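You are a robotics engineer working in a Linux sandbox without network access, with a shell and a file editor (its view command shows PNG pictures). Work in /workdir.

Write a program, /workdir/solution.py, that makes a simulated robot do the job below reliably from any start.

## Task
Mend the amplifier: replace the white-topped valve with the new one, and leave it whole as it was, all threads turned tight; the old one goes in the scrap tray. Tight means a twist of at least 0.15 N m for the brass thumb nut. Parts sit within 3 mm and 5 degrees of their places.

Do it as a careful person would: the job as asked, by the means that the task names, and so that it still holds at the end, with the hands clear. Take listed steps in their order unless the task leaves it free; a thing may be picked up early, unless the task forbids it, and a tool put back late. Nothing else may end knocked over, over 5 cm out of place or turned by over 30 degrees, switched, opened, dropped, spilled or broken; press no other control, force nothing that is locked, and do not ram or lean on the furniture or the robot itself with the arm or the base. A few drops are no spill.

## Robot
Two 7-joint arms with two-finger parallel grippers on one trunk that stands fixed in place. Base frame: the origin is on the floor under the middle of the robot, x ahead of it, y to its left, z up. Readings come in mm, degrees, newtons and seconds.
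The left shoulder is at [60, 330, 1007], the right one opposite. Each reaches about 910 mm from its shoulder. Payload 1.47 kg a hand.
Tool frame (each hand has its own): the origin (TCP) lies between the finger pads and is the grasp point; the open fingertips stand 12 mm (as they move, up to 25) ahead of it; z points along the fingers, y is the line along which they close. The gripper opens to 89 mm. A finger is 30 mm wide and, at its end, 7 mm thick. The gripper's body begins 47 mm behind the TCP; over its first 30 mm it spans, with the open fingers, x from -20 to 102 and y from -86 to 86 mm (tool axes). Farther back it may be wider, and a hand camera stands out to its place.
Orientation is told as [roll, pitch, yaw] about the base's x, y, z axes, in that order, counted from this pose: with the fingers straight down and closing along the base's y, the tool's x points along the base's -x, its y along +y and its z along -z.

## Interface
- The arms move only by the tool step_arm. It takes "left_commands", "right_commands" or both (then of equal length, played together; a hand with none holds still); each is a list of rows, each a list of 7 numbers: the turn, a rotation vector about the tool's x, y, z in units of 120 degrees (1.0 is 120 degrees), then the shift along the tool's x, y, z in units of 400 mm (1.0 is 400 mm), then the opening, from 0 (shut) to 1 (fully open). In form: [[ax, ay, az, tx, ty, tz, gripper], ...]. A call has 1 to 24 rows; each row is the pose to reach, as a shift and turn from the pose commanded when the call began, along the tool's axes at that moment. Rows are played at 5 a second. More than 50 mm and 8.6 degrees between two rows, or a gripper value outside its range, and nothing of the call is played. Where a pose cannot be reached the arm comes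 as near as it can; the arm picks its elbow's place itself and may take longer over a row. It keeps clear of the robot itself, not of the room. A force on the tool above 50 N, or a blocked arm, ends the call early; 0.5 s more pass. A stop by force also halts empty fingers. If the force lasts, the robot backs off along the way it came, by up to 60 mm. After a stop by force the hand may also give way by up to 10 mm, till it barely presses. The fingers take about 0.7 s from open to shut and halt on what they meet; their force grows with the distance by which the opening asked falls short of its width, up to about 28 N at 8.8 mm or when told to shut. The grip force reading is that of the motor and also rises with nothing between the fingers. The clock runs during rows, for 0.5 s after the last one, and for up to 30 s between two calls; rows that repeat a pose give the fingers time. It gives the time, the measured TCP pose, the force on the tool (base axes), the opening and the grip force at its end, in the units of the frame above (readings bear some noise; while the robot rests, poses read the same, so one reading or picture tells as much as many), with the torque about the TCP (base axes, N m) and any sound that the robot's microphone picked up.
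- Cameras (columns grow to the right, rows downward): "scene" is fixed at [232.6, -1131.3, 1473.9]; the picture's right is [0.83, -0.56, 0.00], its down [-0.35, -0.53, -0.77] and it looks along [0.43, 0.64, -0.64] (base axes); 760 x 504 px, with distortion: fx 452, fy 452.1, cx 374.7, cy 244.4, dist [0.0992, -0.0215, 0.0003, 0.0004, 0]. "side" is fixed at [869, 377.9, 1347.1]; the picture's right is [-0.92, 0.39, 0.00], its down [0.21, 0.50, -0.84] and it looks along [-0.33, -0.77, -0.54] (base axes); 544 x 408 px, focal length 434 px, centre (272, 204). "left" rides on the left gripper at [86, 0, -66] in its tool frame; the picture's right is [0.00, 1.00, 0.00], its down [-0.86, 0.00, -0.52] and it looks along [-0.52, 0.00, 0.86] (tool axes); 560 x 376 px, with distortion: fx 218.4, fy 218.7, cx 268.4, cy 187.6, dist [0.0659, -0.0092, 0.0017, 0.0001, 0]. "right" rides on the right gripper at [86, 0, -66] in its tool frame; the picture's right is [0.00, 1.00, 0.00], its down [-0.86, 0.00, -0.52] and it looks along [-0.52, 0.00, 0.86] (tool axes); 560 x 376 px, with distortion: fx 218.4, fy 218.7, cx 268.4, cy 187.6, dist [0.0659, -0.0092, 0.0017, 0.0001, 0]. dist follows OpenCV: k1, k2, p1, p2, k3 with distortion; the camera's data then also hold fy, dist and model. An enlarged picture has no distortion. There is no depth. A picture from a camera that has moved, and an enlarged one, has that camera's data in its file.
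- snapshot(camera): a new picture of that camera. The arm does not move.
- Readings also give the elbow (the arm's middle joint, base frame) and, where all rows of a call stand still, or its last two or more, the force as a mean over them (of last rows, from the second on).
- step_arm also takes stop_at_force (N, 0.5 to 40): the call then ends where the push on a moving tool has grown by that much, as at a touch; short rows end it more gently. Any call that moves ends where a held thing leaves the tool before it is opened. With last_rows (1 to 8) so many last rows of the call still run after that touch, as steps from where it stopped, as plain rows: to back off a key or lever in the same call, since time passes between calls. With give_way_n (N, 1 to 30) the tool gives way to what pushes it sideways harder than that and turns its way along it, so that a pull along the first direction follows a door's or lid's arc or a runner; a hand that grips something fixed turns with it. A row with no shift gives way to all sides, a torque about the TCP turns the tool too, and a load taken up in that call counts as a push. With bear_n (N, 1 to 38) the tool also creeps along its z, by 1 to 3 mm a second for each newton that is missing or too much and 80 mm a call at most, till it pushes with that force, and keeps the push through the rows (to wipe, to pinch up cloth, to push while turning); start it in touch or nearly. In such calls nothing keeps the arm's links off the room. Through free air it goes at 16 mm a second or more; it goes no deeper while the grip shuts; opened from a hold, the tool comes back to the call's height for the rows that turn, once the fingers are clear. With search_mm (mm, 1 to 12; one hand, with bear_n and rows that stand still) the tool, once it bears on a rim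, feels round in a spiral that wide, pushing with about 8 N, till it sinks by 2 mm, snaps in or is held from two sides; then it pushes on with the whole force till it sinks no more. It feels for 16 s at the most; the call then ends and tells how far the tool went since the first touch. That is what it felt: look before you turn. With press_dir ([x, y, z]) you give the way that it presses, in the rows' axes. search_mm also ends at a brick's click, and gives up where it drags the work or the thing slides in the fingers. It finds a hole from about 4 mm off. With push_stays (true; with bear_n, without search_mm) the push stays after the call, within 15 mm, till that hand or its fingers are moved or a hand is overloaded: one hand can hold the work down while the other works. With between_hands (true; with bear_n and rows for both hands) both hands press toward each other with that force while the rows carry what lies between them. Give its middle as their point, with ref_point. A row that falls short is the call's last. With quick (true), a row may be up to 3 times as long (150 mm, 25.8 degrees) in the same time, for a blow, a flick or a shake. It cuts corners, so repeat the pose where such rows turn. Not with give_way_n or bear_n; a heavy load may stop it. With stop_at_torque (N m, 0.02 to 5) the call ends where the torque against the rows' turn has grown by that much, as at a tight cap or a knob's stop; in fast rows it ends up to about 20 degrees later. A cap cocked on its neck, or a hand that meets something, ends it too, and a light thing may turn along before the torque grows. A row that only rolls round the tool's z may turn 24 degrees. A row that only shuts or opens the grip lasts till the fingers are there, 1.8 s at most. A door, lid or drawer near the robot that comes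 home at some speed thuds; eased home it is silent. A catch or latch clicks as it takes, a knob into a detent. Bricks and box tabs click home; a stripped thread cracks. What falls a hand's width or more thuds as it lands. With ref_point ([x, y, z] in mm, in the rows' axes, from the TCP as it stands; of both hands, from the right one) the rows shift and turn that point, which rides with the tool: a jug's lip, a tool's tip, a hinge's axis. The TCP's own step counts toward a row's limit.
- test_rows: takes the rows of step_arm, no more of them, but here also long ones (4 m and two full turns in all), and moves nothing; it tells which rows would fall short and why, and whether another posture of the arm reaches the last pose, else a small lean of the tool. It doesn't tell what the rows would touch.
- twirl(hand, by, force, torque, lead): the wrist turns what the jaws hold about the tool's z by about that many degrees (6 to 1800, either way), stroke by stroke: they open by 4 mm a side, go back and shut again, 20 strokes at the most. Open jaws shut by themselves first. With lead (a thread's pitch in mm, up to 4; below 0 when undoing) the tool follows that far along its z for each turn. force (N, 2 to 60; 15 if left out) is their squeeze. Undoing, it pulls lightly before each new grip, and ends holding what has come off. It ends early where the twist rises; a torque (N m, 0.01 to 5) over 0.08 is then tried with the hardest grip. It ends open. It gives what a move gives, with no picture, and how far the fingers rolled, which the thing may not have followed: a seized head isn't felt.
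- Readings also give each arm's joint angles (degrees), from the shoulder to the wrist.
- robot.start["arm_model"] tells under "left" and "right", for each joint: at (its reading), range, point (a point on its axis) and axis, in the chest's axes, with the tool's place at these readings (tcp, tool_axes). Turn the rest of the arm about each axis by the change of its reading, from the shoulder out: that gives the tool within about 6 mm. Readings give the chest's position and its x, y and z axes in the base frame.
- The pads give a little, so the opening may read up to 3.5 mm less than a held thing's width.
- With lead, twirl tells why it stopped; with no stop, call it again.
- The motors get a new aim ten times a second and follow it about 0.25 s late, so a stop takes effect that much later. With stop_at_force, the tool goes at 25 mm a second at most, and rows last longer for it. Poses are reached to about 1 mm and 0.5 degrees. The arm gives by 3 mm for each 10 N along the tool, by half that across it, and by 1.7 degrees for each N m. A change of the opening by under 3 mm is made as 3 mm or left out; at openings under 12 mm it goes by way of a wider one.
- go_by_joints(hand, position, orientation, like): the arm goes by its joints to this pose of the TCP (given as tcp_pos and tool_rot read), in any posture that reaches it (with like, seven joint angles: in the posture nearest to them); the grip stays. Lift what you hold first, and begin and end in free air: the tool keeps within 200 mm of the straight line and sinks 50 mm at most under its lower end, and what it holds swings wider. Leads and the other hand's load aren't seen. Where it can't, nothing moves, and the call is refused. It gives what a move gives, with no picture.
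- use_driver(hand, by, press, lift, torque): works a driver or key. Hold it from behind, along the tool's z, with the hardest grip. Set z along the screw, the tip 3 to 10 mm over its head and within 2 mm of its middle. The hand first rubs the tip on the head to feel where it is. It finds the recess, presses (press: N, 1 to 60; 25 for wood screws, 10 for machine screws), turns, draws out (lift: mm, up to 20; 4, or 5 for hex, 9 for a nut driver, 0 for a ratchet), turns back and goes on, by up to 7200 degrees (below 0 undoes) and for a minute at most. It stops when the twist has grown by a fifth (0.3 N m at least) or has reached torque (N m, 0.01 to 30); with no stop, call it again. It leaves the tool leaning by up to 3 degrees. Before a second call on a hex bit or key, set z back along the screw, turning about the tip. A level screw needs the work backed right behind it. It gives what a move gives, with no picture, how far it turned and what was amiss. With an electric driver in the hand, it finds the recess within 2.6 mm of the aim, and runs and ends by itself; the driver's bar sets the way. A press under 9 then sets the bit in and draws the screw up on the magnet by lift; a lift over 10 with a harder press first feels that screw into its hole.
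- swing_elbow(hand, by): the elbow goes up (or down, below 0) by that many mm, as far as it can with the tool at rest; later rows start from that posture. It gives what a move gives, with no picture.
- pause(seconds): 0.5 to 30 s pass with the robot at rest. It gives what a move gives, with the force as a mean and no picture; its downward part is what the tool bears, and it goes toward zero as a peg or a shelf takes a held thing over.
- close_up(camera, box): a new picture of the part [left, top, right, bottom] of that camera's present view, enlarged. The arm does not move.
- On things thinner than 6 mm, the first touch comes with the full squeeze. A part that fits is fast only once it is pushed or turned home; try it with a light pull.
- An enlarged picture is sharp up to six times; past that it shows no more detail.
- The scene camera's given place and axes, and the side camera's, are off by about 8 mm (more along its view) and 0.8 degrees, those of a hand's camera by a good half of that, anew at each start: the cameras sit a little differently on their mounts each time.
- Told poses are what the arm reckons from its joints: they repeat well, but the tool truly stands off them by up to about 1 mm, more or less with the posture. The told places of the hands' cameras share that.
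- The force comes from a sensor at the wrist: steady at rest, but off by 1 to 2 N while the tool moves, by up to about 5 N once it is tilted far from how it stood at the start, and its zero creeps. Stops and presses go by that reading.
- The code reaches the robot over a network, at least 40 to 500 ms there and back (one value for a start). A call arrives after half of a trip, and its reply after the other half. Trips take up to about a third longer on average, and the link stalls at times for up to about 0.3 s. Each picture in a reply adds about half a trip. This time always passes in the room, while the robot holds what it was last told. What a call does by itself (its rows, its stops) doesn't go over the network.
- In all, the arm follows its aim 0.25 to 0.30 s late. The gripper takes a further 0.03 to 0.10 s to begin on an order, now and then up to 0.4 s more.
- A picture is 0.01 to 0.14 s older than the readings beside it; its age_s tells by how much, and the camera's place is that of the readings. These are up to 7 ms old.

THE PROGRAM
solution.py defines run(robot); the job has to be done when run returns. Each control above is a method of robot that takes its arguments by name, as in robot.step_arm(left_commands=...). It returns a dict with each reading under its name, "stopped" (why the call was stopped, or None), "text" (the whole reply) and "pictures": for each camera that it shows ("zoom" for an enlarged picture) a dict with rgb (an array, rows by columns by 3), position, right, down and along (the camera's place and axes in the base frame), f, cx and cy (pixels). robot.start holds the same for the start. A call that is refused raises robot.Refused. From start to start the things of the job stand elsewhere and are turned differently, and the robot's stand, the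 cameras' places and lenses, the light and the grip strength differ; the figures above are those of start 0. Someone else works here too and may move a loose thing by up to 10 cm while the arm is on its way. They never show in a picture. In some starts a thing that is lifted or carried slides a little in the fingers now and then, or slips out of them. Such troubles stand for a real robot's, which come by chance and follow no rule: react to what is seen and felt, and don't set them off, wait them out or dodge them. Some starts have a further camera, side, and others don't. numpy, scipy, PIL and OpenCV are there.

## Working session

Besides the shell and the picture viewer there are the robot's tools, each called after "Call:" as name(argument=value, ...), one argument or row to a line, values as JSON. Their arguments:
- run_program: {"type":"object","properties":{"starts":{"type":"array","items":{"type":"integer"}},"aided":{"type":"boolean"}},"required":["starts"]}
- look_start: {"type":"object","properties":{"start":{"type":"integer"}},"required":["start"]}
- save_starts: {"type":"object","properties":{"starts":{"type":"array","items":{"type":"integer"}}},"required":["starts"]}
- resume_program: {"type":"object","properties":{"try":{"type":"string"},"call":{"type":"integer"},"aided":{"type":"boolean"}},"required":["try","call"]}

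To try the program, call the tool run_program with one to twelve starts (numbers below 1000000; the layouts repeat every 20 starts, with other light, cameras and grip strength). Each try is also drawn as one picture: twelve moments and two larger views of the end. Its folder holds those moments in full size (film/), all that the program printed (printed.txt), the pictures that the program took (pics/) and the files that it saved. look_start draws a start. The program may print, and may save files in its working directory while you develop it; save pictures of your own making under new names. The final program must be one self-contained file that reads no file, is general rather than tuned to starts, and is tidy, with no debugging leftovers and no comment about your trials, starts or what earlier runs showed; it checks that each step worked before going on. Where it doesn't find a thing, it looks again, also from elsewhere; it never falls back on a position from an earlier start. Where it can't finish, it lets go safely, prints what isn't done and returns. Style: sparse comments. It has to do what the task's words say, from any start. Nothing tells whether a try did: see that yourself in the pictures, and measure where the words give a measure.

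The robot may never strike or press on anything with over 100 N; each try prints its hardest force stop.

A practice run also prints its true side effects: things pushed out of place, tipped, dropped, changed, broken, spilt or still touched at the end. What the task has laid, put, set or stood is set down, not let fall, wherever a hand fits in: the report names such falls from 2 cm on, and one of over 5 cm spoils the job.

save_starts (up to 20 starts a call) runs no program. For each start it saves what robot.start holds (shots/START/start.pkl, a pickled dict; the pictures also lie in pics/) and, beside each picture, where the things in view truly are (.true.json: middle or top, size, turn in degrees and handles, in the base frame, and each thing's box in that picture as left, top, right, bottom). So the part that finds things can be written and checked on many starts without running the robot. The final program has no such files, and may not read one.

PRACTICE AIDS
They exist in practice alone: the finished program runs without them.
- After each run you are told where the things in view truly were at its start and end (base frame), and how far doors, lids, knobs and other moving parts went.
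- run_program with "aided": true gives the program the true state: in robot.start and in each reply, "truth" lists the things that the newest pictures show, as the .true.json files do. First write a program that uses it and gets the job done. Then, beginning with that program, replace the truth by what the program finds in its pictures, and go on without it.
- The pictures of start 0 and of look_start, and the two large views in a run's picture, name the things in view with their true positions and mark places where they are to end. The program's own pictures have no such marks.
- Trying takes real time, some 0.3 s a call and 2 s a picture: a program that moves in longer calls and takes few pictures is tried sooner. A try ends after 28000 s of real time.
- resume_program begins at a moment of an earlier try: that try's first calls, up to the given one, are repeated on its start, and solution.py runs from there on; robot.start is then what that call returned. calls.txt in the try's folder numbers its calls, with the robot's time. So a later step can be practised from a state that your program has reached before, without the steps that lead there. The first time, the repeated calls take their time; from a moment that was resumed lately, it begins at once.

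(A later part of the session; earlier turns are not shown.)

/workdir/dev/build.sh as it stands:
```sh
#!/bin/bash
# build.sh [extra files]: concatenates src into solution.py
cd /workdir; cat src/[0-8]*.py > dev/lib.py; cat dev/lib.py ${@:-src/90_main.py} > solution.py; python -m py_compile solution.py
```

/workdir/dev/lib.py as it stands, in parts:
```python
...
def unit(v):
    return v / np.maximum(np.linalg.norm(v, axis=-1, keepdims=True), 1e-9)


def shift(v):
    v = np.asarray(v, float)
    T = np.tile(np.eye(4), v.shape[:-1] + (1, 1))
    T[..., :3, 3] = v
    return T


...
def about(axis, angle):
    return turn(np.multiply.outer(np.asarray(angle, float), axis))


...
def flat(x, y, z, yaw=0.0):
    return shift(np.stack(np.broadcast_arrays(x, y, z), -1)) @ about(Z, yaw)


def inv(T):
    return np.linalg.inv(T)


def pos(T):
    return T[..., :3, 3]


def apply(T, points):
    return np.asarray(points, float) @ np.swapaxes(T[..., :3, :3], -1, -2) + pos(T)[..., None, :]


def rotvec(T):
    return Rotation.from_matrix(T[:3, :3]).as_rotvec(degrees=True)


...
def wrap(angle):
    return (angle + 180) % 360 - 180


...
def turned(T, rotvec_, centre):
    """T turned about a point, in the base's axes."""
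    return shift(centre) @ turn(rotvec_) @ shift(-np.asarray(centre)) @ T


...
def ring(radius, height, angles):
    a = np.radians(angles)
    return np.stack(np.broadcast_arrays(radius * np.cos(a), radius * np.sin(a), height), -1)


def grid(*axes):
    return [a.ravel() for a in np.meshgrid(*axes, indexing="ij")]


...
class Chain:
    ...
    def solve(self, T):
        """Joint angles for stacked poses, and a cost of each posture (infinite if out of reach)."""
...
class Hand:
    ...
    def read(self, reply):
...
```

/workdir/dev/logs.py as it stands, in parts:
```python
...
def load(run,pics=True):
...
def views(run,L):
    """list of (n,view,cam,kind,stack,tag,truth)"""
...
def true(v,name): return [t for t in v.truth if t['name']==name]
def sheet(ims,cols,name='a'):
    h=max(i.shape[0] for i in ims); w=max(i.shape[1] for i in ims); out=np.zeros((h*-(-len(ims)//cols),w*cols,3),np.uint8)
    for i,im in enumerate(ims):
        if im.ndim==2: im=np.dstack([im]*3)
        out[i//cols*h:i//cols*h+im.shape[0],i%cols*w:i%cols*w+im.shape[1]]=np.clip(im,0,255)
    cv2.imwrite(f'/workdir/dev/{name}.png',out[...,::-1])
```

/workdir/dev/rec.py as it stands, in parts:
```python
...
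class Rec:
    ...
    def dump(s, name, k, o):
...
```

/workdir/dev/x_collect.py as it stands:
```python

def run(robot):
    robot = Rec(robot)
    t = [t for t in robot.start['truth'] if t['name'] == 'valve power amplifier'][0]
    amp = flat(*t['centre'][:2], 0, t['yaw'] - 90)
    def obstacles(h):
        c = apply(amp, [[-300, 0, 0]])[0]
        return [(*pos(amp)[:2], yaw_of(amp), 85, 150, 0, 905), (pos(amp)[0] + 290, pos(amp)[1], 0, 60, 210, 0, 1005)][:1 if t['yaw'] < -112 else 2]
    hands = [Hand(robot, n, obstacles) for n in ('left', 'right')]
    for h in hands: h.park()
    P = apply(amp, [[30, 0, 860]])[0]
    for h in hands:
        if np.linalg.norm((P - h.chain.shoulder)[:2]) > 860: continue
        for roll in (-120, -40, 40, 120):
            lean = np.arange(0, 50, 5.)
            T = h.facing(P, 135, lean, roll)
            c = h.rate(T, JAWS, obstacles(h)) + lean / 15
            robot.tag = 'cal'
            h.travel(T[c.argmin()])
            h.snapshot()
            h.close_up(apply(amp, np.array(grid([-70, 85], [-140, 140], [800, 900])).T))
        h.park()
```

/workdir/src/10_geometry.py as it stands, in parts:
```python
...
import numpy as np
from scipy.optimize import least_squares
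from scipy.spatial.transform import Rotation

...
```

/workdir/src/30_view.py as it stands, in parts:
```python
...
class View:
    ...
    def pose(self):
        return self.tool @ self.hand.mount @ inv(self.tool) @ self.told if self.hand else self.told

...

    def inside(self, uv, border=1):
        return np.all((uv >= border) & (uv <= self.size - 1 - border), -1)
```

View /workdir/dev/a.png

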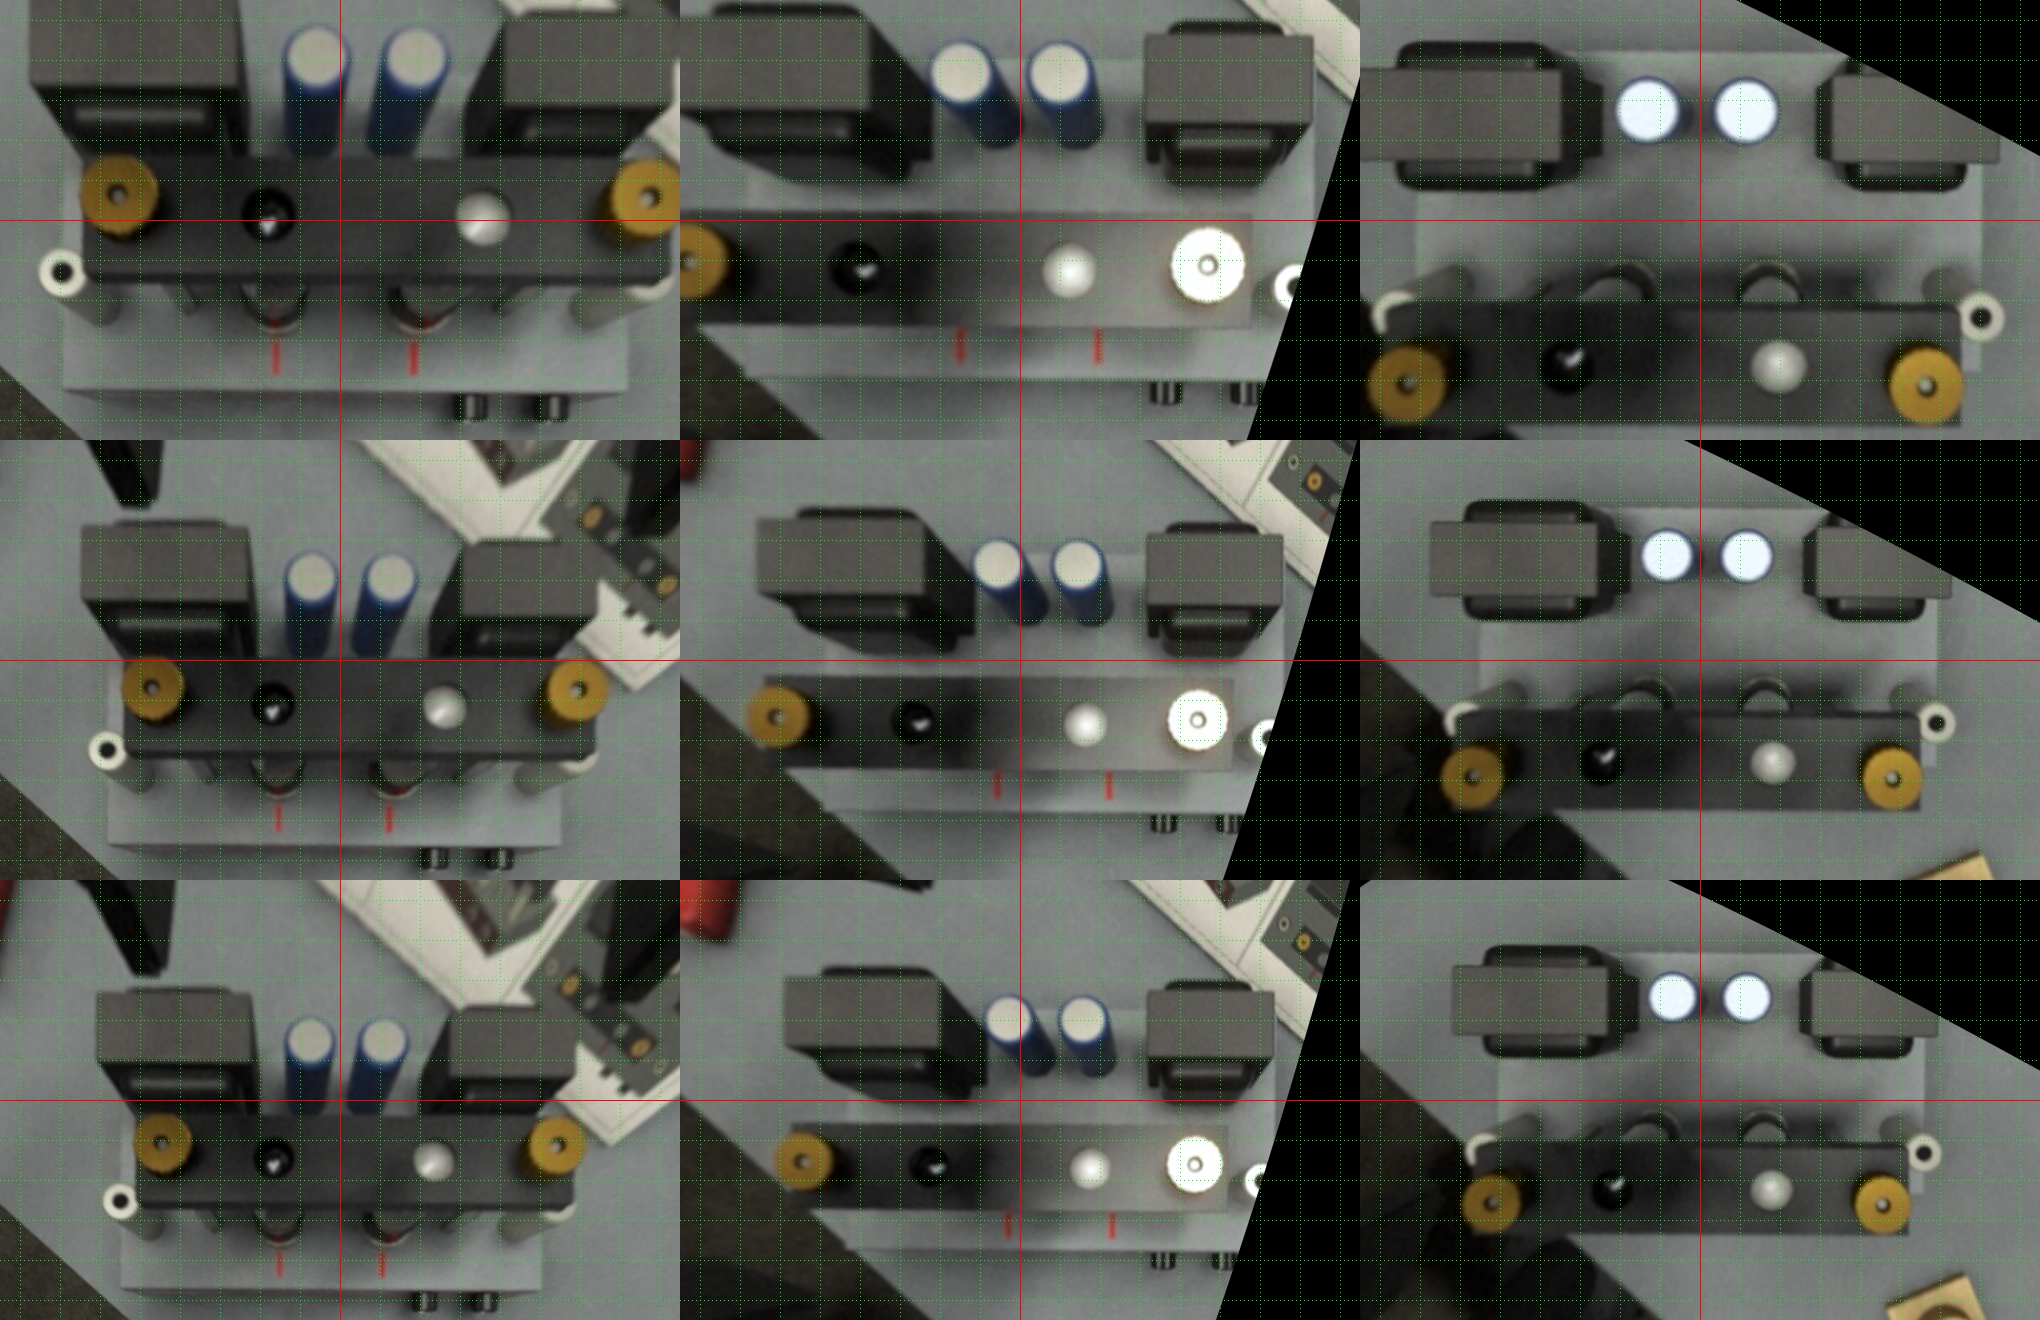

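```bash
cd /workdir && python - <<'E'
import sys; sys.path.insert(0,'dev')
from logs import *; import lib as L; from lib import *
np.set_printoptions(precision=2,suppress=True,linewidth=170)
for run in ('010_start0','010_start11','010_start6','010_start14'):
  V=views(run,L)
  for h in('left','right'):
    print(run,h,*[pos(v.told)-apply(v.tool,[[86,0,-66]])[0] for v in V if v.cam==h and v.kind!='zoom'])
for n,name,k,o,st,tag in load('010_start11',0):
    if name=='go_by_joints':
        h=k['hand']; print(h,np.array(o[h+'_tcp_pos'])-k['position'],wrap(np.array(o[h+'_tool_rot'])-k['orientation']),np.array(o[h+'_joint angles'])-k['like'])
E
```

```text
010_start0 left [-0.1   1.42 -1.  ]
010_start0 right [-0.6 -0.5  0.2] [ 0.25 -1.27 -0.3 ] [ 0.22 -0.79  0.2 ] [ 0.5  -0.99  0.1 ] [ 0.17 -0.66  1.1 ]
010_start11 left [ 0.88 -0.17 -0.85] [ 1.23 -0.08 -0.76] [ 1.55 -0.41 -0.85] [ 1.94  0.4  -1.15] [ 1.51  0.23 -1.15]
010_start11 right [-1.2  -0.25  0.2 ] [-0.79 -0.57 -0.09] [-0.29 -0.39  0.19] [-0.6   0.04  0.28] [-1.   -0.14  0.27]
010_start6 left [-0.8 -1.7 -1. ] [-0.53 -2.51 -0.69] [-0.53 -2.23 -0.75] [-0.32 -1.68 -0.95] [-0.71 -1.39 -0.95]
010_start6 right [-0.6  1.4  0.3] [-0.57  0.6  -0.07] [0.39 0.45 0.03] [-0.19  1.35  0.52] [-0.67  0.96  0.19]
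010_start14 left [-1.22  0.3  -0.65] [-1.22  0.49 -0.85] [-0.69  0.28 -0.55] [-0.23  0.78 -0.6 ] [-0.76  0.81 -0.6 ]
010_start14 right [ 0.1  -0.25  0.3 ]
left [-0.4  0.2  0.4] [-0.1  0.   0. ] [ 0.4  -0.04 -0.2  -0.02 -0.2   0.07  0.2 ]
right [-0.3 -0.7 -0.6] [-0.1  0.  -0.1] [-0.9  -0.13  0.5   0.15  0.4  -0.03 -0.5 ]
left [ 0.24 -0.13 -0.09] [ 0.23 -0.1   0.09] [-0.18  0.19  0.4  -0.28 -0.5   0.19  0.4 ]
left [ 0.14 -0.03  0.01] [ 0.02 -0.03 -0.11] [ 0.22  0.09 -0.4  -0.18  0.2   0.09 -0.2 ]
left [ 0.34 -0.33  0.01] [-0.02 -0.03 -0.02] [ 1.82  0.09 -2.6  -0.18  1.5   0.09 -0.8 ]
left [-0.26 -0.03  0.41] [ 0.07  0.1  -0.02] [ 0.82 -0.01 -1.1  -0.08  0.5   0.09 -0.3 ]
left [-0.3  0.2  0.2] [ 0.2 -0.1  0. ] [ 0.2   0.06 -0.3  -0.12  0.    0.17  0.  ]
right [ 0.16  0.28 -0.05] [ 0.08  0.28 -0.1 ] [ 1.08  0.28 -1.6  -0.53  0.8   0.44 -0.3 ]
right [-0.04 -0.32 -0.25] [-0.03  0.06  0.01] [-1.42 -0.12  2.3   0.27 -1.5  -0.16  0.7 ]
right [-0.04  0.08 -0.05] [-0.07 -0.24  0.15] [-1.02  0.18  1.8  -0.33 -1.3   0.34  0.4 ]
right [ 0.56 -0.02  0.15] [-0.08  0.18  0.16] [-1.62  0.28  2.5  -0.53 -1.5   0.44  0.5 ]
right [-0.3  0.2  0. ] [ 0.1  0.  -0.1] [-0.5  -0.03  0.4  -0.05  0.1   0.07 -0.  ]
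```

```bash
cd /workdir && cat > src/32_edges.py <<'E'
# ---------------------------------------------------------------- fitting outlines to pictures
# An outline has a row per point: place (3), direction (3), and +1 or -1 if its inside is lighter or darker.

def arc(x, y, z, radius, light=0, angles=np.arange(0, 360, 15)):
    return np.c_[ring(radius, z, angles) + [x, y, 0], ring(1, 0, np.add(angles, 90)), np.full(len(angles), light)]


def stroke(a, b, light=0, spacing=5):
    a, b = np.array(a, float), np.array(b, float)
    count = int(np.linalg.norm(b - a) / spacing) + 2
    points = np.linspace(a, b, count + 2)[1:-1]
    return np.c_[points, np.tile(unit(b - a), (count, 1)), np.full(count, light)]


def frame(x0, x1, y0, y1, z, light=0, spacing=5):
    corners = [(x0, y0, z), (x1, y0, z), (x1, y1, z), (x0, y1, z)]
    return np.vstack([stroke(a, b, light, spacing) for a, b in zip(corners, corners[1:] + corners[:1])])


def sample(image, uv):
    flat_uv = uv.reshape(-1, 2).astype(np.float32)
    padded = np.resize(flat_uv, (-(-len(flat_uv) // 1024), 1024, 2))
    values = cv2.remap(image, padded, None, cv2.INTER_LINEAR, borderMode=cv2.BORDER_REPLICATE)
    return values.reshape(-1, *image.shape[2:])[:len(flat_uv)].reshape(uv.shape[:-1] + image.shape[2:])


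class Trace:
    """An outline as one picture should show it."""

    def __init__(self, view, outline, T):
        rows = outline(apply(inv(T), [pos(view.pose)])[0])
        uv = view.pixels(apply(T, rows[:, :3]))
        rows = rows[view.sees(uv)]
        self.view, self.points, self.light = view, rows[:, :3], rows[:, 6]
        along = unit(view.pixels(apply(T, rows[:, :3] + .1 * rows[:, 3:6])) - self.pixels(T))
        self.normal = along[:, ::-1] * [1, -1]
        self.scale = view.focal[0] / ((apply(T, self.points) - pos(view.pose)) @ view.pose[:3, 2])

    def pixels(self, T):
        return self.view.pixels(apply(T, self.points))

    def strength(self, uv, image, width):
        slope = sample(image, uv + width * self.normal) - sample(image, uv - width * self.normal)
        return np.where(self.light, np.maximum(self.light * slope.mean(-1), 0), np.sqrt((slope ** 2).mean(-1)))

    def score(self, T, blur):
        """How well stacked poses lie on edges that are about blur mm wide."""
        width = max(blur * np.median(self.scale) / 2, .8)
        return np.tanh(self.strength(self.pixels(T), self.view.smooth(width), width) / 14).mean(-1)

    def match(self, T, reach):
        """Finds the edge across each point, within reach mm."""
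        uv, steps = self.pixels(T), np.linspace(-1, 1, 33)[:, None]
        width = max(.15 * np.median(self.scale), .9)
        offsets = steps * np.maximum(reach * self.scale, 2)
        s = self.strength(uv + offsets[..., None] * self.normal, self.view.smooth(width), width)
        peak = (s[1:-1] >= s[:-2]) & (s[1:-1] > s[2:])
        k, i = (np.sqrt(s[1:-1]) * peak * (1 - .6 * steps[1:-1] ** 2)).argmax(0) + 1, np.arange(len(uv))
        a, b, c = s[k - 1, i], s[k, i], s[k + 1, i]
        found = offsets[k, i] + (offsets[1] - offsets[0]) * (c - a) / np.maximum(4 * b - 2 * a - 2 * c, 1e-6)
        self.weight = peak[k - 1, i] * np.clip((b - 3) / 8, 0, 1)
        self.found = uv + np.where(self.weight > 0, found, 0)[:, None] * self.normal

    def misses(self, T):
        return np.sum((self.pixels(T) - self.found) * self.normal, -1) / self.scale

    def support(self, T, tolerance=.6):
        return np.sum(self.weight * (abs(self.misses(T)) < tolerance)) / max(len(self.points), 1)


def solve_pose(traces, place, start, spread):
    """Robust fit of the numbers that place() turns into a pose; spread is how far each is likely to be off 0."""
    def residuals(p):
        T = place(p)
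        return np.concatenate([t.weight * t.misses(T) for t in traces] + [.1 * p / spread])

    return least_squares(residuals, start, loss="cauchy", f_scale=.3, x_scale=spread, diff_step=1e-4, max_nfev=40).x


def scan(view, outline, T, reach, turns=(0,), heights=(0,)):
    """The best of a grid of level shifts and turns of a pose."""
    step = max(reach / 9, .8)
    offsets = np.stack(grid(*[np.arange(-reach, reach + .1, step)] * 2, heights), -1)
    best = (-1, T)
    for angle in turns:
        base = shift(pos(T)) @ about(Z, angle) @ shift(-pos(T)) @ T
        trace, poses = Trace(view, outline, base), shift(offsets) @ base
        if len(trace.points) > 5:
            scores = trace.score(poses, step)
            best = max(best, (scores.max(), poses[scores.argmax()]), key=lambda b: b[0])
    return best[1]


def refine(views, outline, T, spread=(5, 5, 0, 0, 0, 5), reaches=(2.5, 1.2, .8)):
    """Fits shifts and turns (in the base's axes) where spread is not 0; gives the pose and the share of edges met."""
    spread = np.array(spread, float)
    free = spread > 0

    def place(p):
        change = np.zeros(6)
        change[free] = p
        return shift(change[:3]) @ turned(T, change[3:], pos(T))

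    p = np.zeros(free.sum())
    for reach in reaches:
        traces = [t for t in (Trace(view, outline, place(p)) for view in views) if len(t.points) > 5]
        if not traces:
            return T, 0
        for trace in traces:
            trace.match(place(p), reach)
        p = solve_pose(traces, place, p, spread[free])
    return place(p), np.mean([t.support(place(p)) for t in traces])


E
python - <<'E'
s=open('/workdir/src/30_view.py').read()
s=s.replace('''    def inside(self, uv, border=1):
        return np.all((uv >= border) & (uv <= self.size - 1 - border), -1)
''','''    def sees(self, uv):
        return np.all((uv >= 2) & (uv <= self.size - 3), -1)

    def smooth(self, width):
        return cv2.GaussianBlur(self.rgb.astype(np.float32), (0, 0), width)
''')
open('/workdir/src/30_view.py','w').write(s)
E
dev/build.sh dev/rec.py dev/x_collect.py
cat >> dev/logs.py <<'E'
def draw(v,L,outline,T,k=2,crop=None):
    t=L.Trace(v,outline,T); t.match(T,.8); im=cv2.resize(v.rgb,None,fx=k,fy=k,interpolation=cv2.INTER_CUBIC); uv=(t.pixels(T)+.5)*k-.5
    for p,w,m in zip(uv,t.weight,t.misses(T)): cv2.circle(im,tuple(np.round(p*8).astype(int)),9,(0,255,0) if w>.3 and abs(m)<.6 else (255,0,255),-1,cv2.LINE_AA,3)
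    if crop:
        c=np.clip((uv.min(0)+uv.max(0))/2,np.array(crop)/2,np.array(im.shape[1::-1])-np.array(crop)/2).astype(int); im=im[max(c[1]-crop[1]//2,0):c[1]+crop[1]//2,max(c[0]-crop[0]//2,0):c[0]+crop[0]//2]
    return im
E
cat > dev/t_geo.py <<'E'
import sys; sys.path.insert(0,'dev')
from logs import *; import lib as L; from lib import *
np.set_printoptions(precision=2,suppress=True,linewidth=170)
G=np.array([-52,-16,18,860,11, 43,114,845,4.2,9.3, 903,11.7, 890,19.5, -66,-36,-118,-50,872, -66,-36,62,122,862, 793,61,78,85])
def model(g):
    cx,c1,c2,cz,cr,sx,sy,sz,r1,r2,nz,nr,bz,bw=g[:14]
    out=[arc(cx,c1,cz,cr,1),arc(cx,c2,cz,cr,1)]+[arc(sx,s*sy,sz,r,l) for s in(-1,1) for r,l in((r1,-1),(r2,1))]
    out+=[arc(40,s*82,nz,nr,1) for s in(-1,1)]+[stroke((40+s*bw,-60,bz),(40+s*bw,60,bz),0,10) for s in(-1,1)]
    return np.vstack(out)
sets=[]
for run in ('010_start0','010_start11','010_start6','010_start14'):
    V=[v for v in views(run,L) if v.tag=='cal' and v.kind!='zoom']
    t=true(V[0],'valve power amplifier')[0]; amp=flat(*t['centre'][:2],0,t['yaw']-90)
    for h in('left','right'):
        W=[v for v in V if v.cam==h]
        if W: sets.append([run,W,amp,np.zeros(9)])
def place(s,p):
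    s[1][0].hand.mount=shift(p[:3])@turned(np.eye(4),p[3:6],[86,0,-66]); return s[2]@flat(p[6],p[7],0,p[8])
sp=np.array([4,4,4,.5,.5,.5,5,5,2])
o=lambda eye:model(G)
for s in sets:
    tr=[]
    for v in s[1]:
        T=scan(v,o,s[2],12,(0,),(-6,-3,0,3,6)); T,q=refine([v],o,T,(5,5,5,0,0,2),(3,2)); t=Trace(v,o,T); t.match(T,2); tr.append(t)
    s[3]=solve_pose(tr,lambda p:place(s,p),s[3],sp); print(s[0],s[3])
for reach in(4,3,2,1.5,1,1):
    tr=[]
    for s in sets:
        T=place(s,s[3]); a=[]
        for v in s[1]:
            t=Trace(v,o,T); t.keep=v.sees(v.pixels(apply(T,model(G)[:,:3]))); t.match(T,reach); a.append(t)
        tr.append(a)
    def res(x):
        g=G.copy(); g[:14]=x[:14]; M=model(g); r=[(g[10]-903)*5,(g[12]-890)*1]; r=[np.array(r)]
        for i,s in enumerate(sets):
            p=x[14+9*i:23+9*i]; T=place(s,p); r.append(.1*p/sp)
            for t in tr[i]: t.points=M[t.keep,:3]; r.append(t.weight*t.misses(T))
        return np.concatenate(r)
    x=least_squares(res,np.r_[G[:14],*[s[3] for s in sets]],loss='cauchy',f_scale=.3*reach,max_nfev=15).x
    G[:14]=x[:14]
    for i,s in enumerate(sets): s[3]=x[14+9*i:23+9*i]
    print(G[:14])
for s,a in zip(sets,tr):
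    T=place(s,s[3]); print(s[0],s[3],np.array([t.support(T) for t in a]),np.array([np.median(abs(t.misses(T)[t.weight>.5])) for t in a]))
pickle.dump([(s[0],s[1][0].cam,s[1][0].hand.mount,place(s,s[3])) for s in sets],open('dev/cal.pkl','wb'))
s=sets[1]; sheet([draw(v,L,o,place(s,s[3]),2,(800,600)) for v in s[1]],2)
E
time python dev/t_geo.py
```

```text
010_start0 [ 4.99  0.7  -2.08  0.08  0.17 -0.29  0.11  0.19  0.68]
010_start11 [ -3.48 -41.01   3.79   0.98  -3.63 -31.24   1.57 -18.13  32.2 ]
010_start11 [-0.54 -1.54  1.6  -1.3  -0.51  1.13  1.    5.62 -2.07]
010_start6 [ 2.39  3.61 -7.74 -0.29  0.09  1.07  0.82  2.69 -1.06]
010_start6 [ 3.12  1.56  1.28 -0.03 -1.99  0.   -0.45 -3.37 -0.56]
010_start14 [ 0.38 -3.74 -4.39  0.14  0.18 -0.27 -0.78 -2.23  1.04]
[-51.08 -15.64  18.35 858.81  11.3   43.12 113.95 844.14   3.93   9.17 902.99  11.56 890.1   19.49]
[-50.58 -15.54  18.73 858.12  11.58  43.11 113.8  843.95   3.91   9.15 902.99  11.53 890.21  19.44]
[-50.35 -15.52  18.74 857.71  11.71  43.13 113.52 844.07   3.93   9.17 902.99  11.52 890.23  19.43]
[-50.16 -15.5   18.78 857.44  11.85  43.18 113.4  844.13   3.93   9.16 902.99  11.52 890.31  19.45]
[-49.98 -15.48  18.71 857.35  11.96  43.21 113.21 844.13   3.94   9.16 902.99  11.52 890.4   19.46]
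[-49.92 -15.62  18.77 857.18  11.98  43.24 113.21 843.98   3.96   9.18 902.99  11.52 890.39  19.47]
010_start0 [ 5.67 -1.02 -1.35 -0.88 -0.1   0.44 -0.05  0.85 -0.24] [0.32 0.35 0.42 0.32] [0.24 0.24 0.21 0.22]
010_start11 [-15.67 -66.06   5.78   0.36  -5.4  -48.84   8.58 -26.5   49.52] [0.39 0.14 0.34 0.16] [0.22 0.52 0.28 0.51]
010_start11 [-0.6  -3.    3.13 -1.54 -0.59  0.12  0.79  5.07 -1.24] [0.33 0.28 0.23 0.21] [0.29 0.28 0.55 0.27]
010_start6 [ 2.93  3.55 -7.37 -0.02 -0.1   0.53  0.71  2.23 -0.5 ] [0.26 0.34 0.45 0.31] [0.26 0.17 0.14 0.2 ]
010_start6 [ 0.69 -2.92  1.61 -0.28 -1.36 -2.42 -0.26 -5.28  1.69] [0.21 0.27 0.29 0.35] [0.41 0.4  0.39 0.28]
010_start14 [ 1.91 -3.47 -3.21  0.12 -0.41 -0.   -0.92 -2.24  0.86] [0.28 0.35 0.32 0.36] [0.24 0.14 0.24 0.2 ]
real	0m43.981s
user	0m46.907s
sys	0m3.654s
```

View /workdir/dev/a.png

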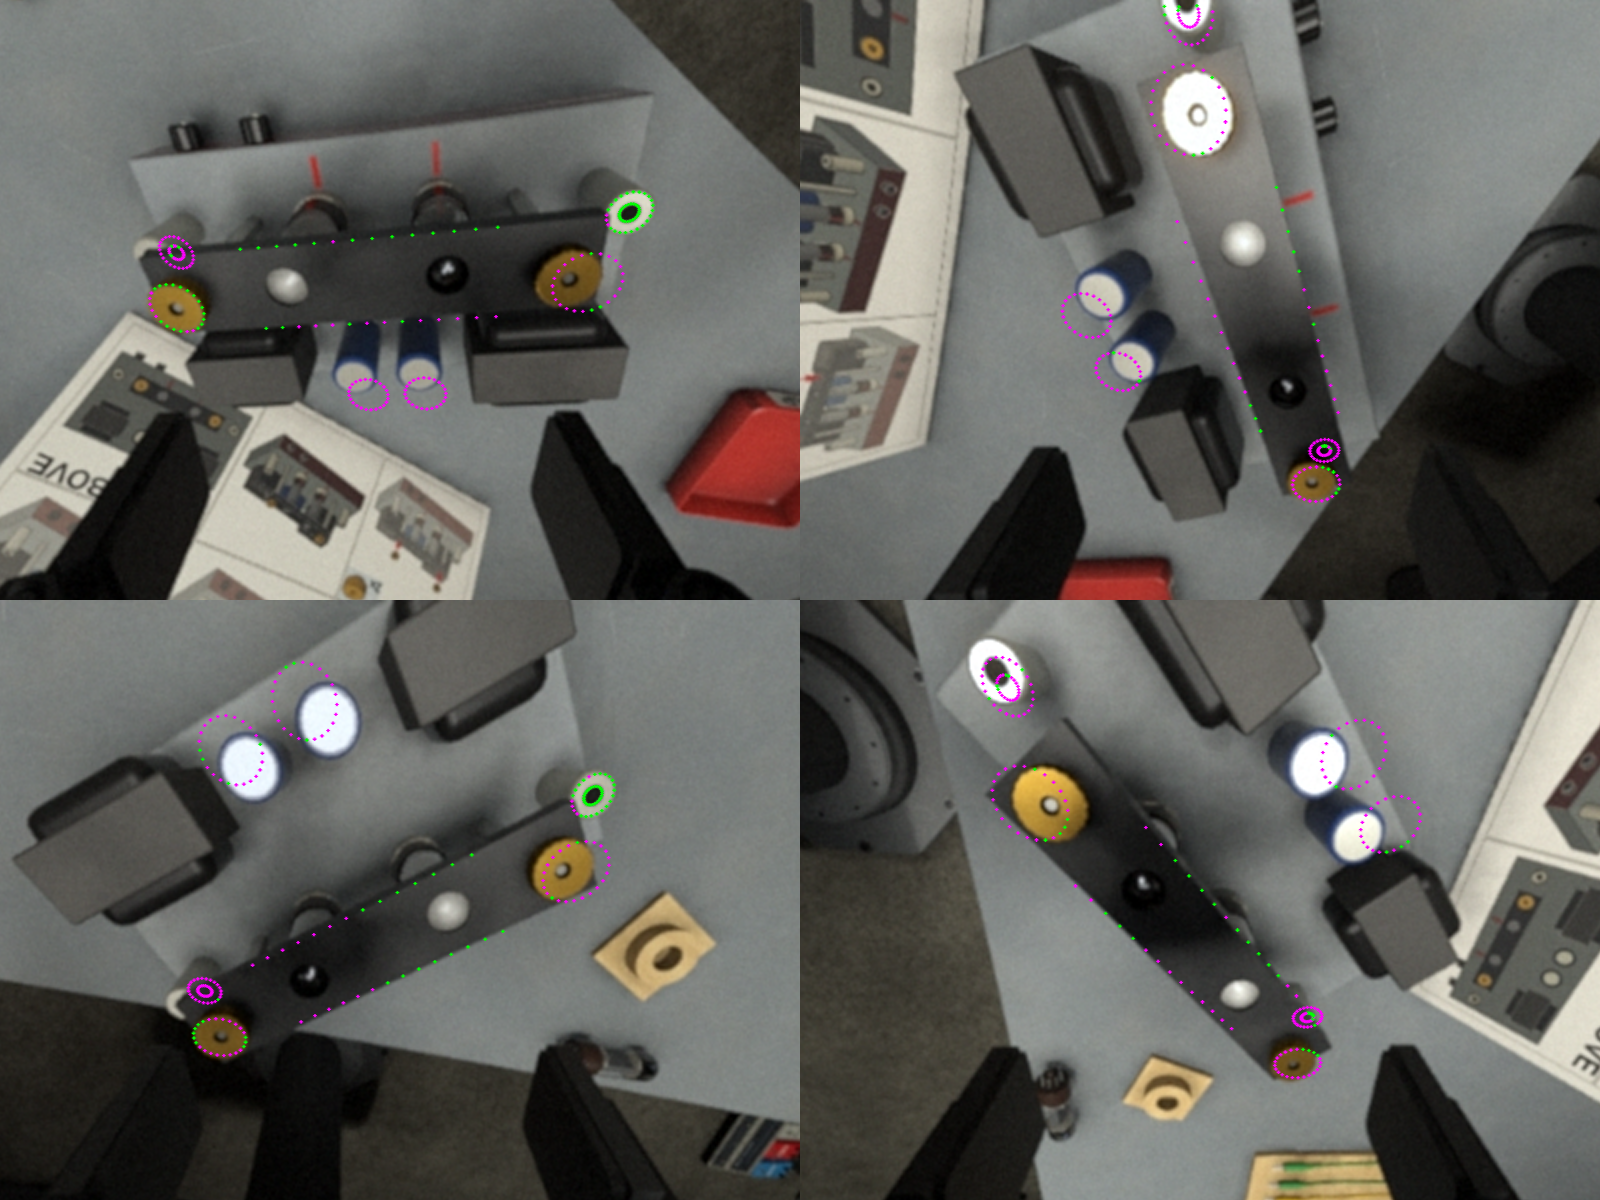

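```bash
cd /workdir && python - <<'E'
s=open('src/32_edges.py').read()
a=s.index("def solve_pose"); b=s.index("def scan(")
s=s[:a]+'''def solve_pose(traces, place, p, spread, noise):
    """Robust fit of the numbers that place() turns into a pose; spread is how far each is likely to be off 0."""
    def misses(p):
        T = place(p)
        return np.concatenate([t.misses(T) for t in traces])

    trust = np.concatenate([t.weight for t in traces])
    for _ in range(4):
        r = misses(p)
        J = np.array([misses(p + d) - r for d in np.eye(len(p)) * .01]).T * 100
        step = np.zeros(len(p))
        for _ in range(5):
            w = trust / (1 + ((r + J @ step) / noise) ** 2) ** 2 / (4 * noise) ** 2
            step = -np.linalg.solve(J.T * w @ J + np.diag(spread ** -2.), J.T * w @ r + p / spread ** 2)
        p = p + step
    return p


'''+s[b:]
s=s.replace("p = solve_pose(traces, place, p, spread[free])","p = solve_pose(traces, place, p, spread[free], reach / 2.5)")
open('src/32_edges.py','w').write(s)
s=open('src/10_geometry.py').read().replace("from scipy.optimize import least_squares\n","")
open('src/10_geometry.py','w').write(s)
E
dev/build.sh dev/rec.py dev/x_collect.py
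cat > dev/t_geo0.py <<'E'
import sys; sys.path.insert(0,'dev')
from logs import *; import lib as L; from lib import *
np.set_printoptions(precision=2,suppress=True,linewidth=170)
sets=[]
for run in ('010_start0','010_start11','010_start6','010_start14'):
    V=[v for v in views(run,L) if v.tag=='cal' and v.kind!='zoom']
    t=true(V[0],'valve power amplifier')[0]; amp=flat(*t['centre'][:2],0,t['yaw']-90)
    for h in('left','right'):
        W=[v for v in V if v.cam==h]
        if W: sets.append([run,W,amp,np.zeros(9)])
def place(s,p):
    s[1][0].hand.mount=shift(p[:3])@turned(np.eye(4),p[3:6],[86,0,-66]); return s[2]@flat(p[6],p[7],0,p[8])
sp=np.array([4,4,4,.5,.5,.5,1,1,.4])
o=lambda eye:np.vstack([arc(40,s*82,903,11.6,1) for s in(-1,1)]+[stroke((40+s*19.5,-60,890),(40+s*19.5,60,890),0,10) for s in(-1,1)])
for s in sets:
    tr=[]
    for v in s[1]:
        T=scan(v,o,s[2],10,(0,),(-8,-6,-4,-2,0,2,4,6,8)); T,q=refine([v],o,T,(5,5,5,0,0,2),(2,1)); t=Trace(v,o,T); t.match(T,1); tr.append(t)
    for nz in (5,2,1,.4): s[3]=solve_pose(tr,lambda p:place(s,p),s[3],sp,nz)
    s.append(place(s,s[3])); print(s[0],s[3],np.array([t.support(s[4]) for t in tr]))
def find(o,c,R=(12,12,20)):
    d=np.stack(grid(*[np.arange(-r,r+.1,1.) for r in R]),-1)+c; sc=0
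    for s in sets[:4]:
        for v in s[1]:
            t=Trace(v,o,s[4]@shift(c))
            if len(t.points)==len(o(0)): sc=sc+t.score(s[4]@shift(d),1)
    return d[np.argmax(sc)],sc.max()
A=np.arange(0,360,30)
for c in ([-45,-16,850],[-45,18,850]):
    for r in(9.5,10.5): print('cap',r,find(lambda e:arc(0,0,0,r,1,A),np.array(c)))
for c in ([42,-114,845],[42,114,845]): print('shield',find(lambda e:arc(0,0,0,4,-1,A),np.array(c)))
pickle.dump([s[3] for s in sets],open('dev/cal0.pkl','wb'))
E
time python dev/t_geo0.py
```

```text
010_start0 [ 4.86  0.7  -1.43 -0.14  0.16  0.16 -0.08  0.48  0.15] [0.68 0.84 0.79 0.66]
010_start11 [ 0.08  1.85 -8.92 -0.16 -0.18 -0.19 -1.13  0.1  -0.09] [0.58 0.84 0.75 0.5 ]
010_start11 [ 1.86 -0.35 -5.54 -0.   -0.   -0.5   0.83  0.05 -0.3 ] [0.75 0.84 0.81 0.69]
010_start6 [ 0.84  2.58 -3.59 -0.07 -0.09 -0.04  0.43  0.11  0.02] [0.42 0.49 0.35 0.45]
010_start6 [ 1.93  1.81 -8.39 -0.08 -0.2   0.11  0.44 -0.6   0.01] [0.7  0.75 0.74 0.62]
010_start14 [ 0.06 -2.74 -1.66  0.08 -0.09  0.21 -0.67 -0.46  0.05] [0.35 0.36 0.53 0.46]
cap 9.5 (array([-46., -17., 847.]), np.float64(9.755925880335226))
cap 10.5 (array([-50., -18., 842.]), np.float64(12.773836900778905))
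cap 9.5 (array([-46.,  24., 847.]), np.float64(10.048218487696785))
cap 10.5 (array([-49.,  24., 844.]), np.float64(13.629564243925854))
shield (array([  40., -126.,  836.]), np.float64(8.568803722130799))
shield (array([ 40., 126., 841.]), np.float64(9.024413621105312))
real	0m12.743s
user	0m11.929s
sys	0m1.534s
```

```bash
cd /workdir && python - <<'E'
s=open('dev/t_geo.py').read()
s=s.replace("import sys;","from scipy.optimize import least_squares\nimport sys;")
s=s.replace("[-52,-16,18,860,11, 43,114,845,4.2,9.3, 903,11.7, 890,19.5,","[-50,-18,24,843,10.5, 40,126,839,4.2,10, 903,11.6, 890,19.5,")
a=s.index("for s in sets:\n    tr=[]"); b=s.index("for reach in")
s=s[:a]+"for s,p in zip(sets,pickle.load(open('dev/cal0.pkl','rb'))): s[3]=p\n"+s[b:]
s=s.replace("sp=np.array([4,4,4,.5,.5,.5,5,5,2])","sp=np.array([4,4,4,.5,.5,.5,1,1,.4])").replace("r.append(.1*p/sp)","r.append(.4*p/sp)").replace("(4,3,2,1.5,1,1)","(3,3,2,2,1.5,1,1)")
s+='''
s=sets[2]; T=place(s,s[3])
x,y=np.meshgrid(np.arange(-110,110,.5),np.arange(-170,170,.5),indexing='ij')
ims=[]
for z in (793,850,870):
  st=[]
  for s in sets:
    T=place(s,s[3])
    for v in s[1]:
        uv=v.pixels(apply(T,np.c_[x.ravel(),y.ravel(),0*x.ravel()+z])).reshape(*x.shape,2).astype(np.float32)
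        st.append(np.where(v.sees(uv)[...,None],cv2.remap(v.rgb,uv,None,cv2.INTER_LINEAR),np.nan))
  im=np.nanmedian(st,0)*1.5; im[20::40,::4]=(0,255,0); im[::4,20::40]=(0,255,0); im[220,:]=im[:,340]=(255,0,0); ims.append(im)
s=sets[1]
sheet(ims+[draw(v,L,o,place(s,s[3]),1.5,(680,440)) for v in s[1][:3]],3)
'''
open('dev/t_geo.py','w').write(s)
E
time python dev/t_geo.py 2>&1 | grep -v -i warn
```

```text
[-49.83 -18.02  24.13 842.16  12.13  40.02 127.94 836.43   4.45  10.15 902.99  11.6  890.06  19.59]
[-49.77 -18.04  24.06 842.31  12.23  40.02 127.91 836.44   4.57  10.2  902.99  11.62 890.12  19.57]
[-49.73 -18.02  24.05 842.39  12.23  40.02 127.85 836.48   4.57  10.19 902.99  11.6  890.21  19.53]
[-49.73 -18.03  24.04 842.42  12.23  40.02 127.83 836.48   4.57  10.19 902.99  11.6  890.21  19.53]
[-49.72 -18.02  24.05 842.45  12.23  40.02 127.83 836.48   4.57  10.19 902.99  11.59 890.26  19.5 ]
[-49.72 -18.02  24.04 842.48  12.22  40.02 127.8  836.47   4.57  10.18 902.99  11.59 890.27  19.48]
[-49.72 -18.03  24.03 842.48  12.21  40.01 127.81 836.46   4.57  10.18 902.99  11.59 890.29  19.48]
010_start0 [ 4.99  0.19 -1.47 -0.36  0.12  0.23 -0.18  0.57  0.06] [0.61 0.77 0.55 0.68] [0.21 0.18 0.17 0.21]
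010_start11 [ 0.36  1.78 -9.87 -0.17 -0.15 -0.27 -1.05  0.22 -0.08] [0.66 0.7  0.69 0.65] [0.24 0.16 0.29 0.16]
010_start11 [ 2.14 -1.34 -5.91 -0.18 -0.07 -0.82  0.95 -0.02 -0.1 ] [0.75 0.71 0.72 0.61] [0.17 0.13 0.12 0.17]
010_start6 [ 2.91  2.64 -7.21 -0.11 -0.09  0.13  0.63  1.97 -0.07] [0.59 0.7  0.72 0.63] [0.2  0.16 0.14 0.16]
010_start6 [ 2.45  2.41 -8.42  0.03 -0.35  0.34  0.5  -0.51 -0.12] [0.62 0.63 0.69 0.67] [0.13 0.26 0.14 0.25]
010_start14 [ 1.8  -2.   -3.35  0.22 -0.33  0.75 -0.94 -1.8   0.04] [0.6  0.62 0.76 0.66] [0.23 0.13 0.2  0.15]
real	0m34.596s
user	0m32.276s
sys	0m10.938s
```

View /workdir/dev/a.png

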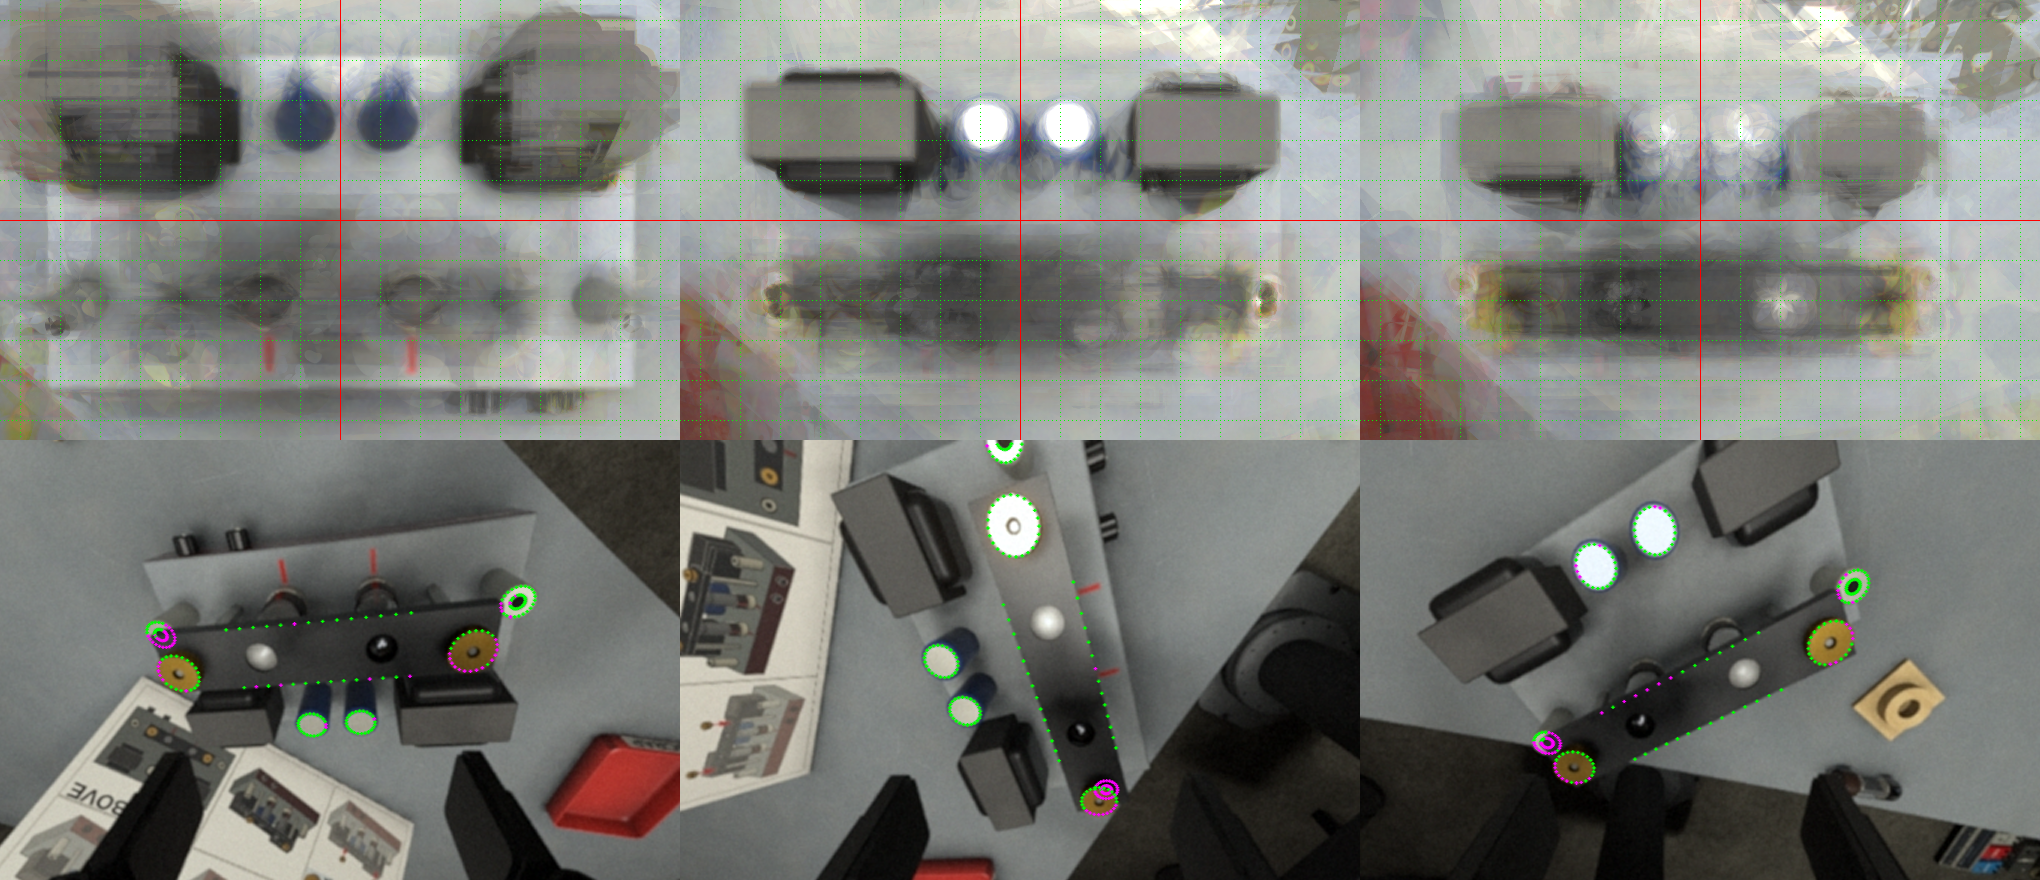

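```bash
cd /workdir && cat > dev/t_geo2.py <<'E'
import sys; sys.path.insert(0,'dev')
from logs import *; import lib as L; from lib import *
np.set_printoptions(precision=2,suppress=True,linewidth=170)
def o(eye):
    out=[arc(-49.8,y,842.4,12.2,1) for y in(-18,24)]+[arc(40,s*127.8,836.5,r,l) for s in(-1,1) for r,l in((4.55,-1),(10.2,1))]
    out+=[arc(40,s*82,903,11.6,1) for s in(-1,1)]+[stroke((40+s*19.5,-60,890.2),(40+s*19.5,60,890.2),0,10) for s in(-1,1)]
    return np.vstack(out)
NOM=shift([86,0,-66])@about(Y,-31.1)@about(Z,90)
cal={(a,b):(m,T) for a,b,m,T in pickle.load(open('dev/cal.pkl','rb'))}
sp=np.array([4,4,6,.5,.5,.5,5,5,2])
for run in ('010_start0','010_start11','010_start6','010_start14'):
    V=[v for v in views(run,L) if v.tag=='cal' and v.kind!='zoom']
    t=true(V[0],'valve power amplifier')[0]; amp=flat(*t['centre'][:2],0,t['yaw']-90)
    for h in('left','right'):
        W=[v for v in V if v.cam==h]
        if not W: continue
        m,T0=cal[run,h]; W[0].hand.mount=m
        tr=[Trace(v,o,T0) for v in W]
        for t in tr: t.match(T0,1)
        def place(p):
            W[0].hand.mount=shift(p[:3])@turned(np.eye(4),p[3:6],[86,0,-66]); return amp@flat(p[6],p[7],0,p[8])
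        told=[v.told for v in W]
        for hyp in 'ABC':
            for v,k in zip(W,told):
                v.told=k.copy() if hyp=='A' else v.tool@NOM
                if hyp=='C': v.told[:3,:3]=k[:3,:3]
            p=np.zeros(9)
            for nz in(8,4,2,1,.4): p=solve_pose(tr,place,p,sp,nz)
            T=place(p); r=np.concatenate([t.misses(T)[t.weight>.5] for t in tr])
            print(run,h,hyp,p,'%.3f'%np.median(abs(r)),'%.3f'%np.mean(np.minimum(abs(r),.6)))
print(rotvec(inv(W[0].tool@NOM)@told[0]))
E
python dev/t_geo2.py
```

```text
010_start0 right A [ 4.93  0.05 -1.47 -0.3   0.14  0.02 -0.15  0.44  0.27] 0.189 0.255
010_start0 right B [ 5.11 -0.05 -1.83 -0.33  0.06  0.03  0.71 -0.3   0.39] 0.264 0.304
010_start0 right C [ 5.21  0.09 -1.7  -0.31  0.08  0.02  0.32 -0.47  0.29] 0.233 0.287
010_start11 left A [ 0.35  2.11 -9.88 -0.16 -0.15 -0.07 -1.05  0.3  -0.27] 0.217 0.267
010_start11 left B [ 0.59  2.1  -8.96 -0.1  -0.15 -0.06 -0.06 -0.02 -0.22] 0.184 0.243
010_start11 left C [ 0.68  2.23 -8.73 -0.14 -0.15 -0.05  0.13 -0.59 -0.31] 0.194 0.248
010_start11 right A [ 2.06 -0.37 -5.92 -0.19 -0.05 -0.16  0.98  0.25 -0.74] 0.160 0.214
010_start11 right B [ 2.41 -0.23 -5.95 -0.19 -0.09 -0.08  0.16  1.03 -0.75] 0.157 0.207
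010_start11 right C [ 2.48 -0.34 -6.08 -0.21 -0.06 -0.13  0.27  0.53 -0.79] 0.165 0.215
010_start6 left A [ 2.79  2.4  -7.19 -0.11 -0.05 -0.04  0.63  1.89  0.08] 0.164 0.223
010_start6 left B [ 2.94  1.95 -6.91 -0.14 -0.01 -0.05  0.39 -0.22  0.17] 0.207 0.255
010_start6 left C [ 3.01  2.15 -6.62 -0.14 -0.01 -0.06  0.48 -0.12  0.09] 0.198 0.242
010_start6 right A [ 2.02  1.87 -8.5   0.01 -0.23  0.02  0.52 -0.7   0.17] 0.198 0.257
010_start6 right B [ 2.42  2.22 -8.64  0.05 -0.25  0.05 -0.11  0.01  0.23] 0.234 0.274
010_start6 right C [ 2.46  2.27 -8.58  0.07 -0.23 -0.01  0.03  0.07  0.21] 0.209 0.260
010_start14 left A [ 1.49 -3.02 -3.46  0.2  -0.25  0.12 -0.91 -2.14  0.66] 0.184 0.236
010_start14 left B [ 1.81 -2.96 -2.7   0.16 -0.29  0.12 -1.32 -1.22  0.69] 0.206 0.251
010_start14 left C [ 1.79 -2.91 -2.72  0.19 -0.25  0.11 -1.04 -1.19  0.67] 0.194 0.243Traceback (most recent call last):
  File "/workdir/dev/t_geo2.py", line 31, in <module>
    print(rotvec(inv(W[0].tool@NOM)@told[0]))
                     ~^^^
IndexError: list index out of range
```

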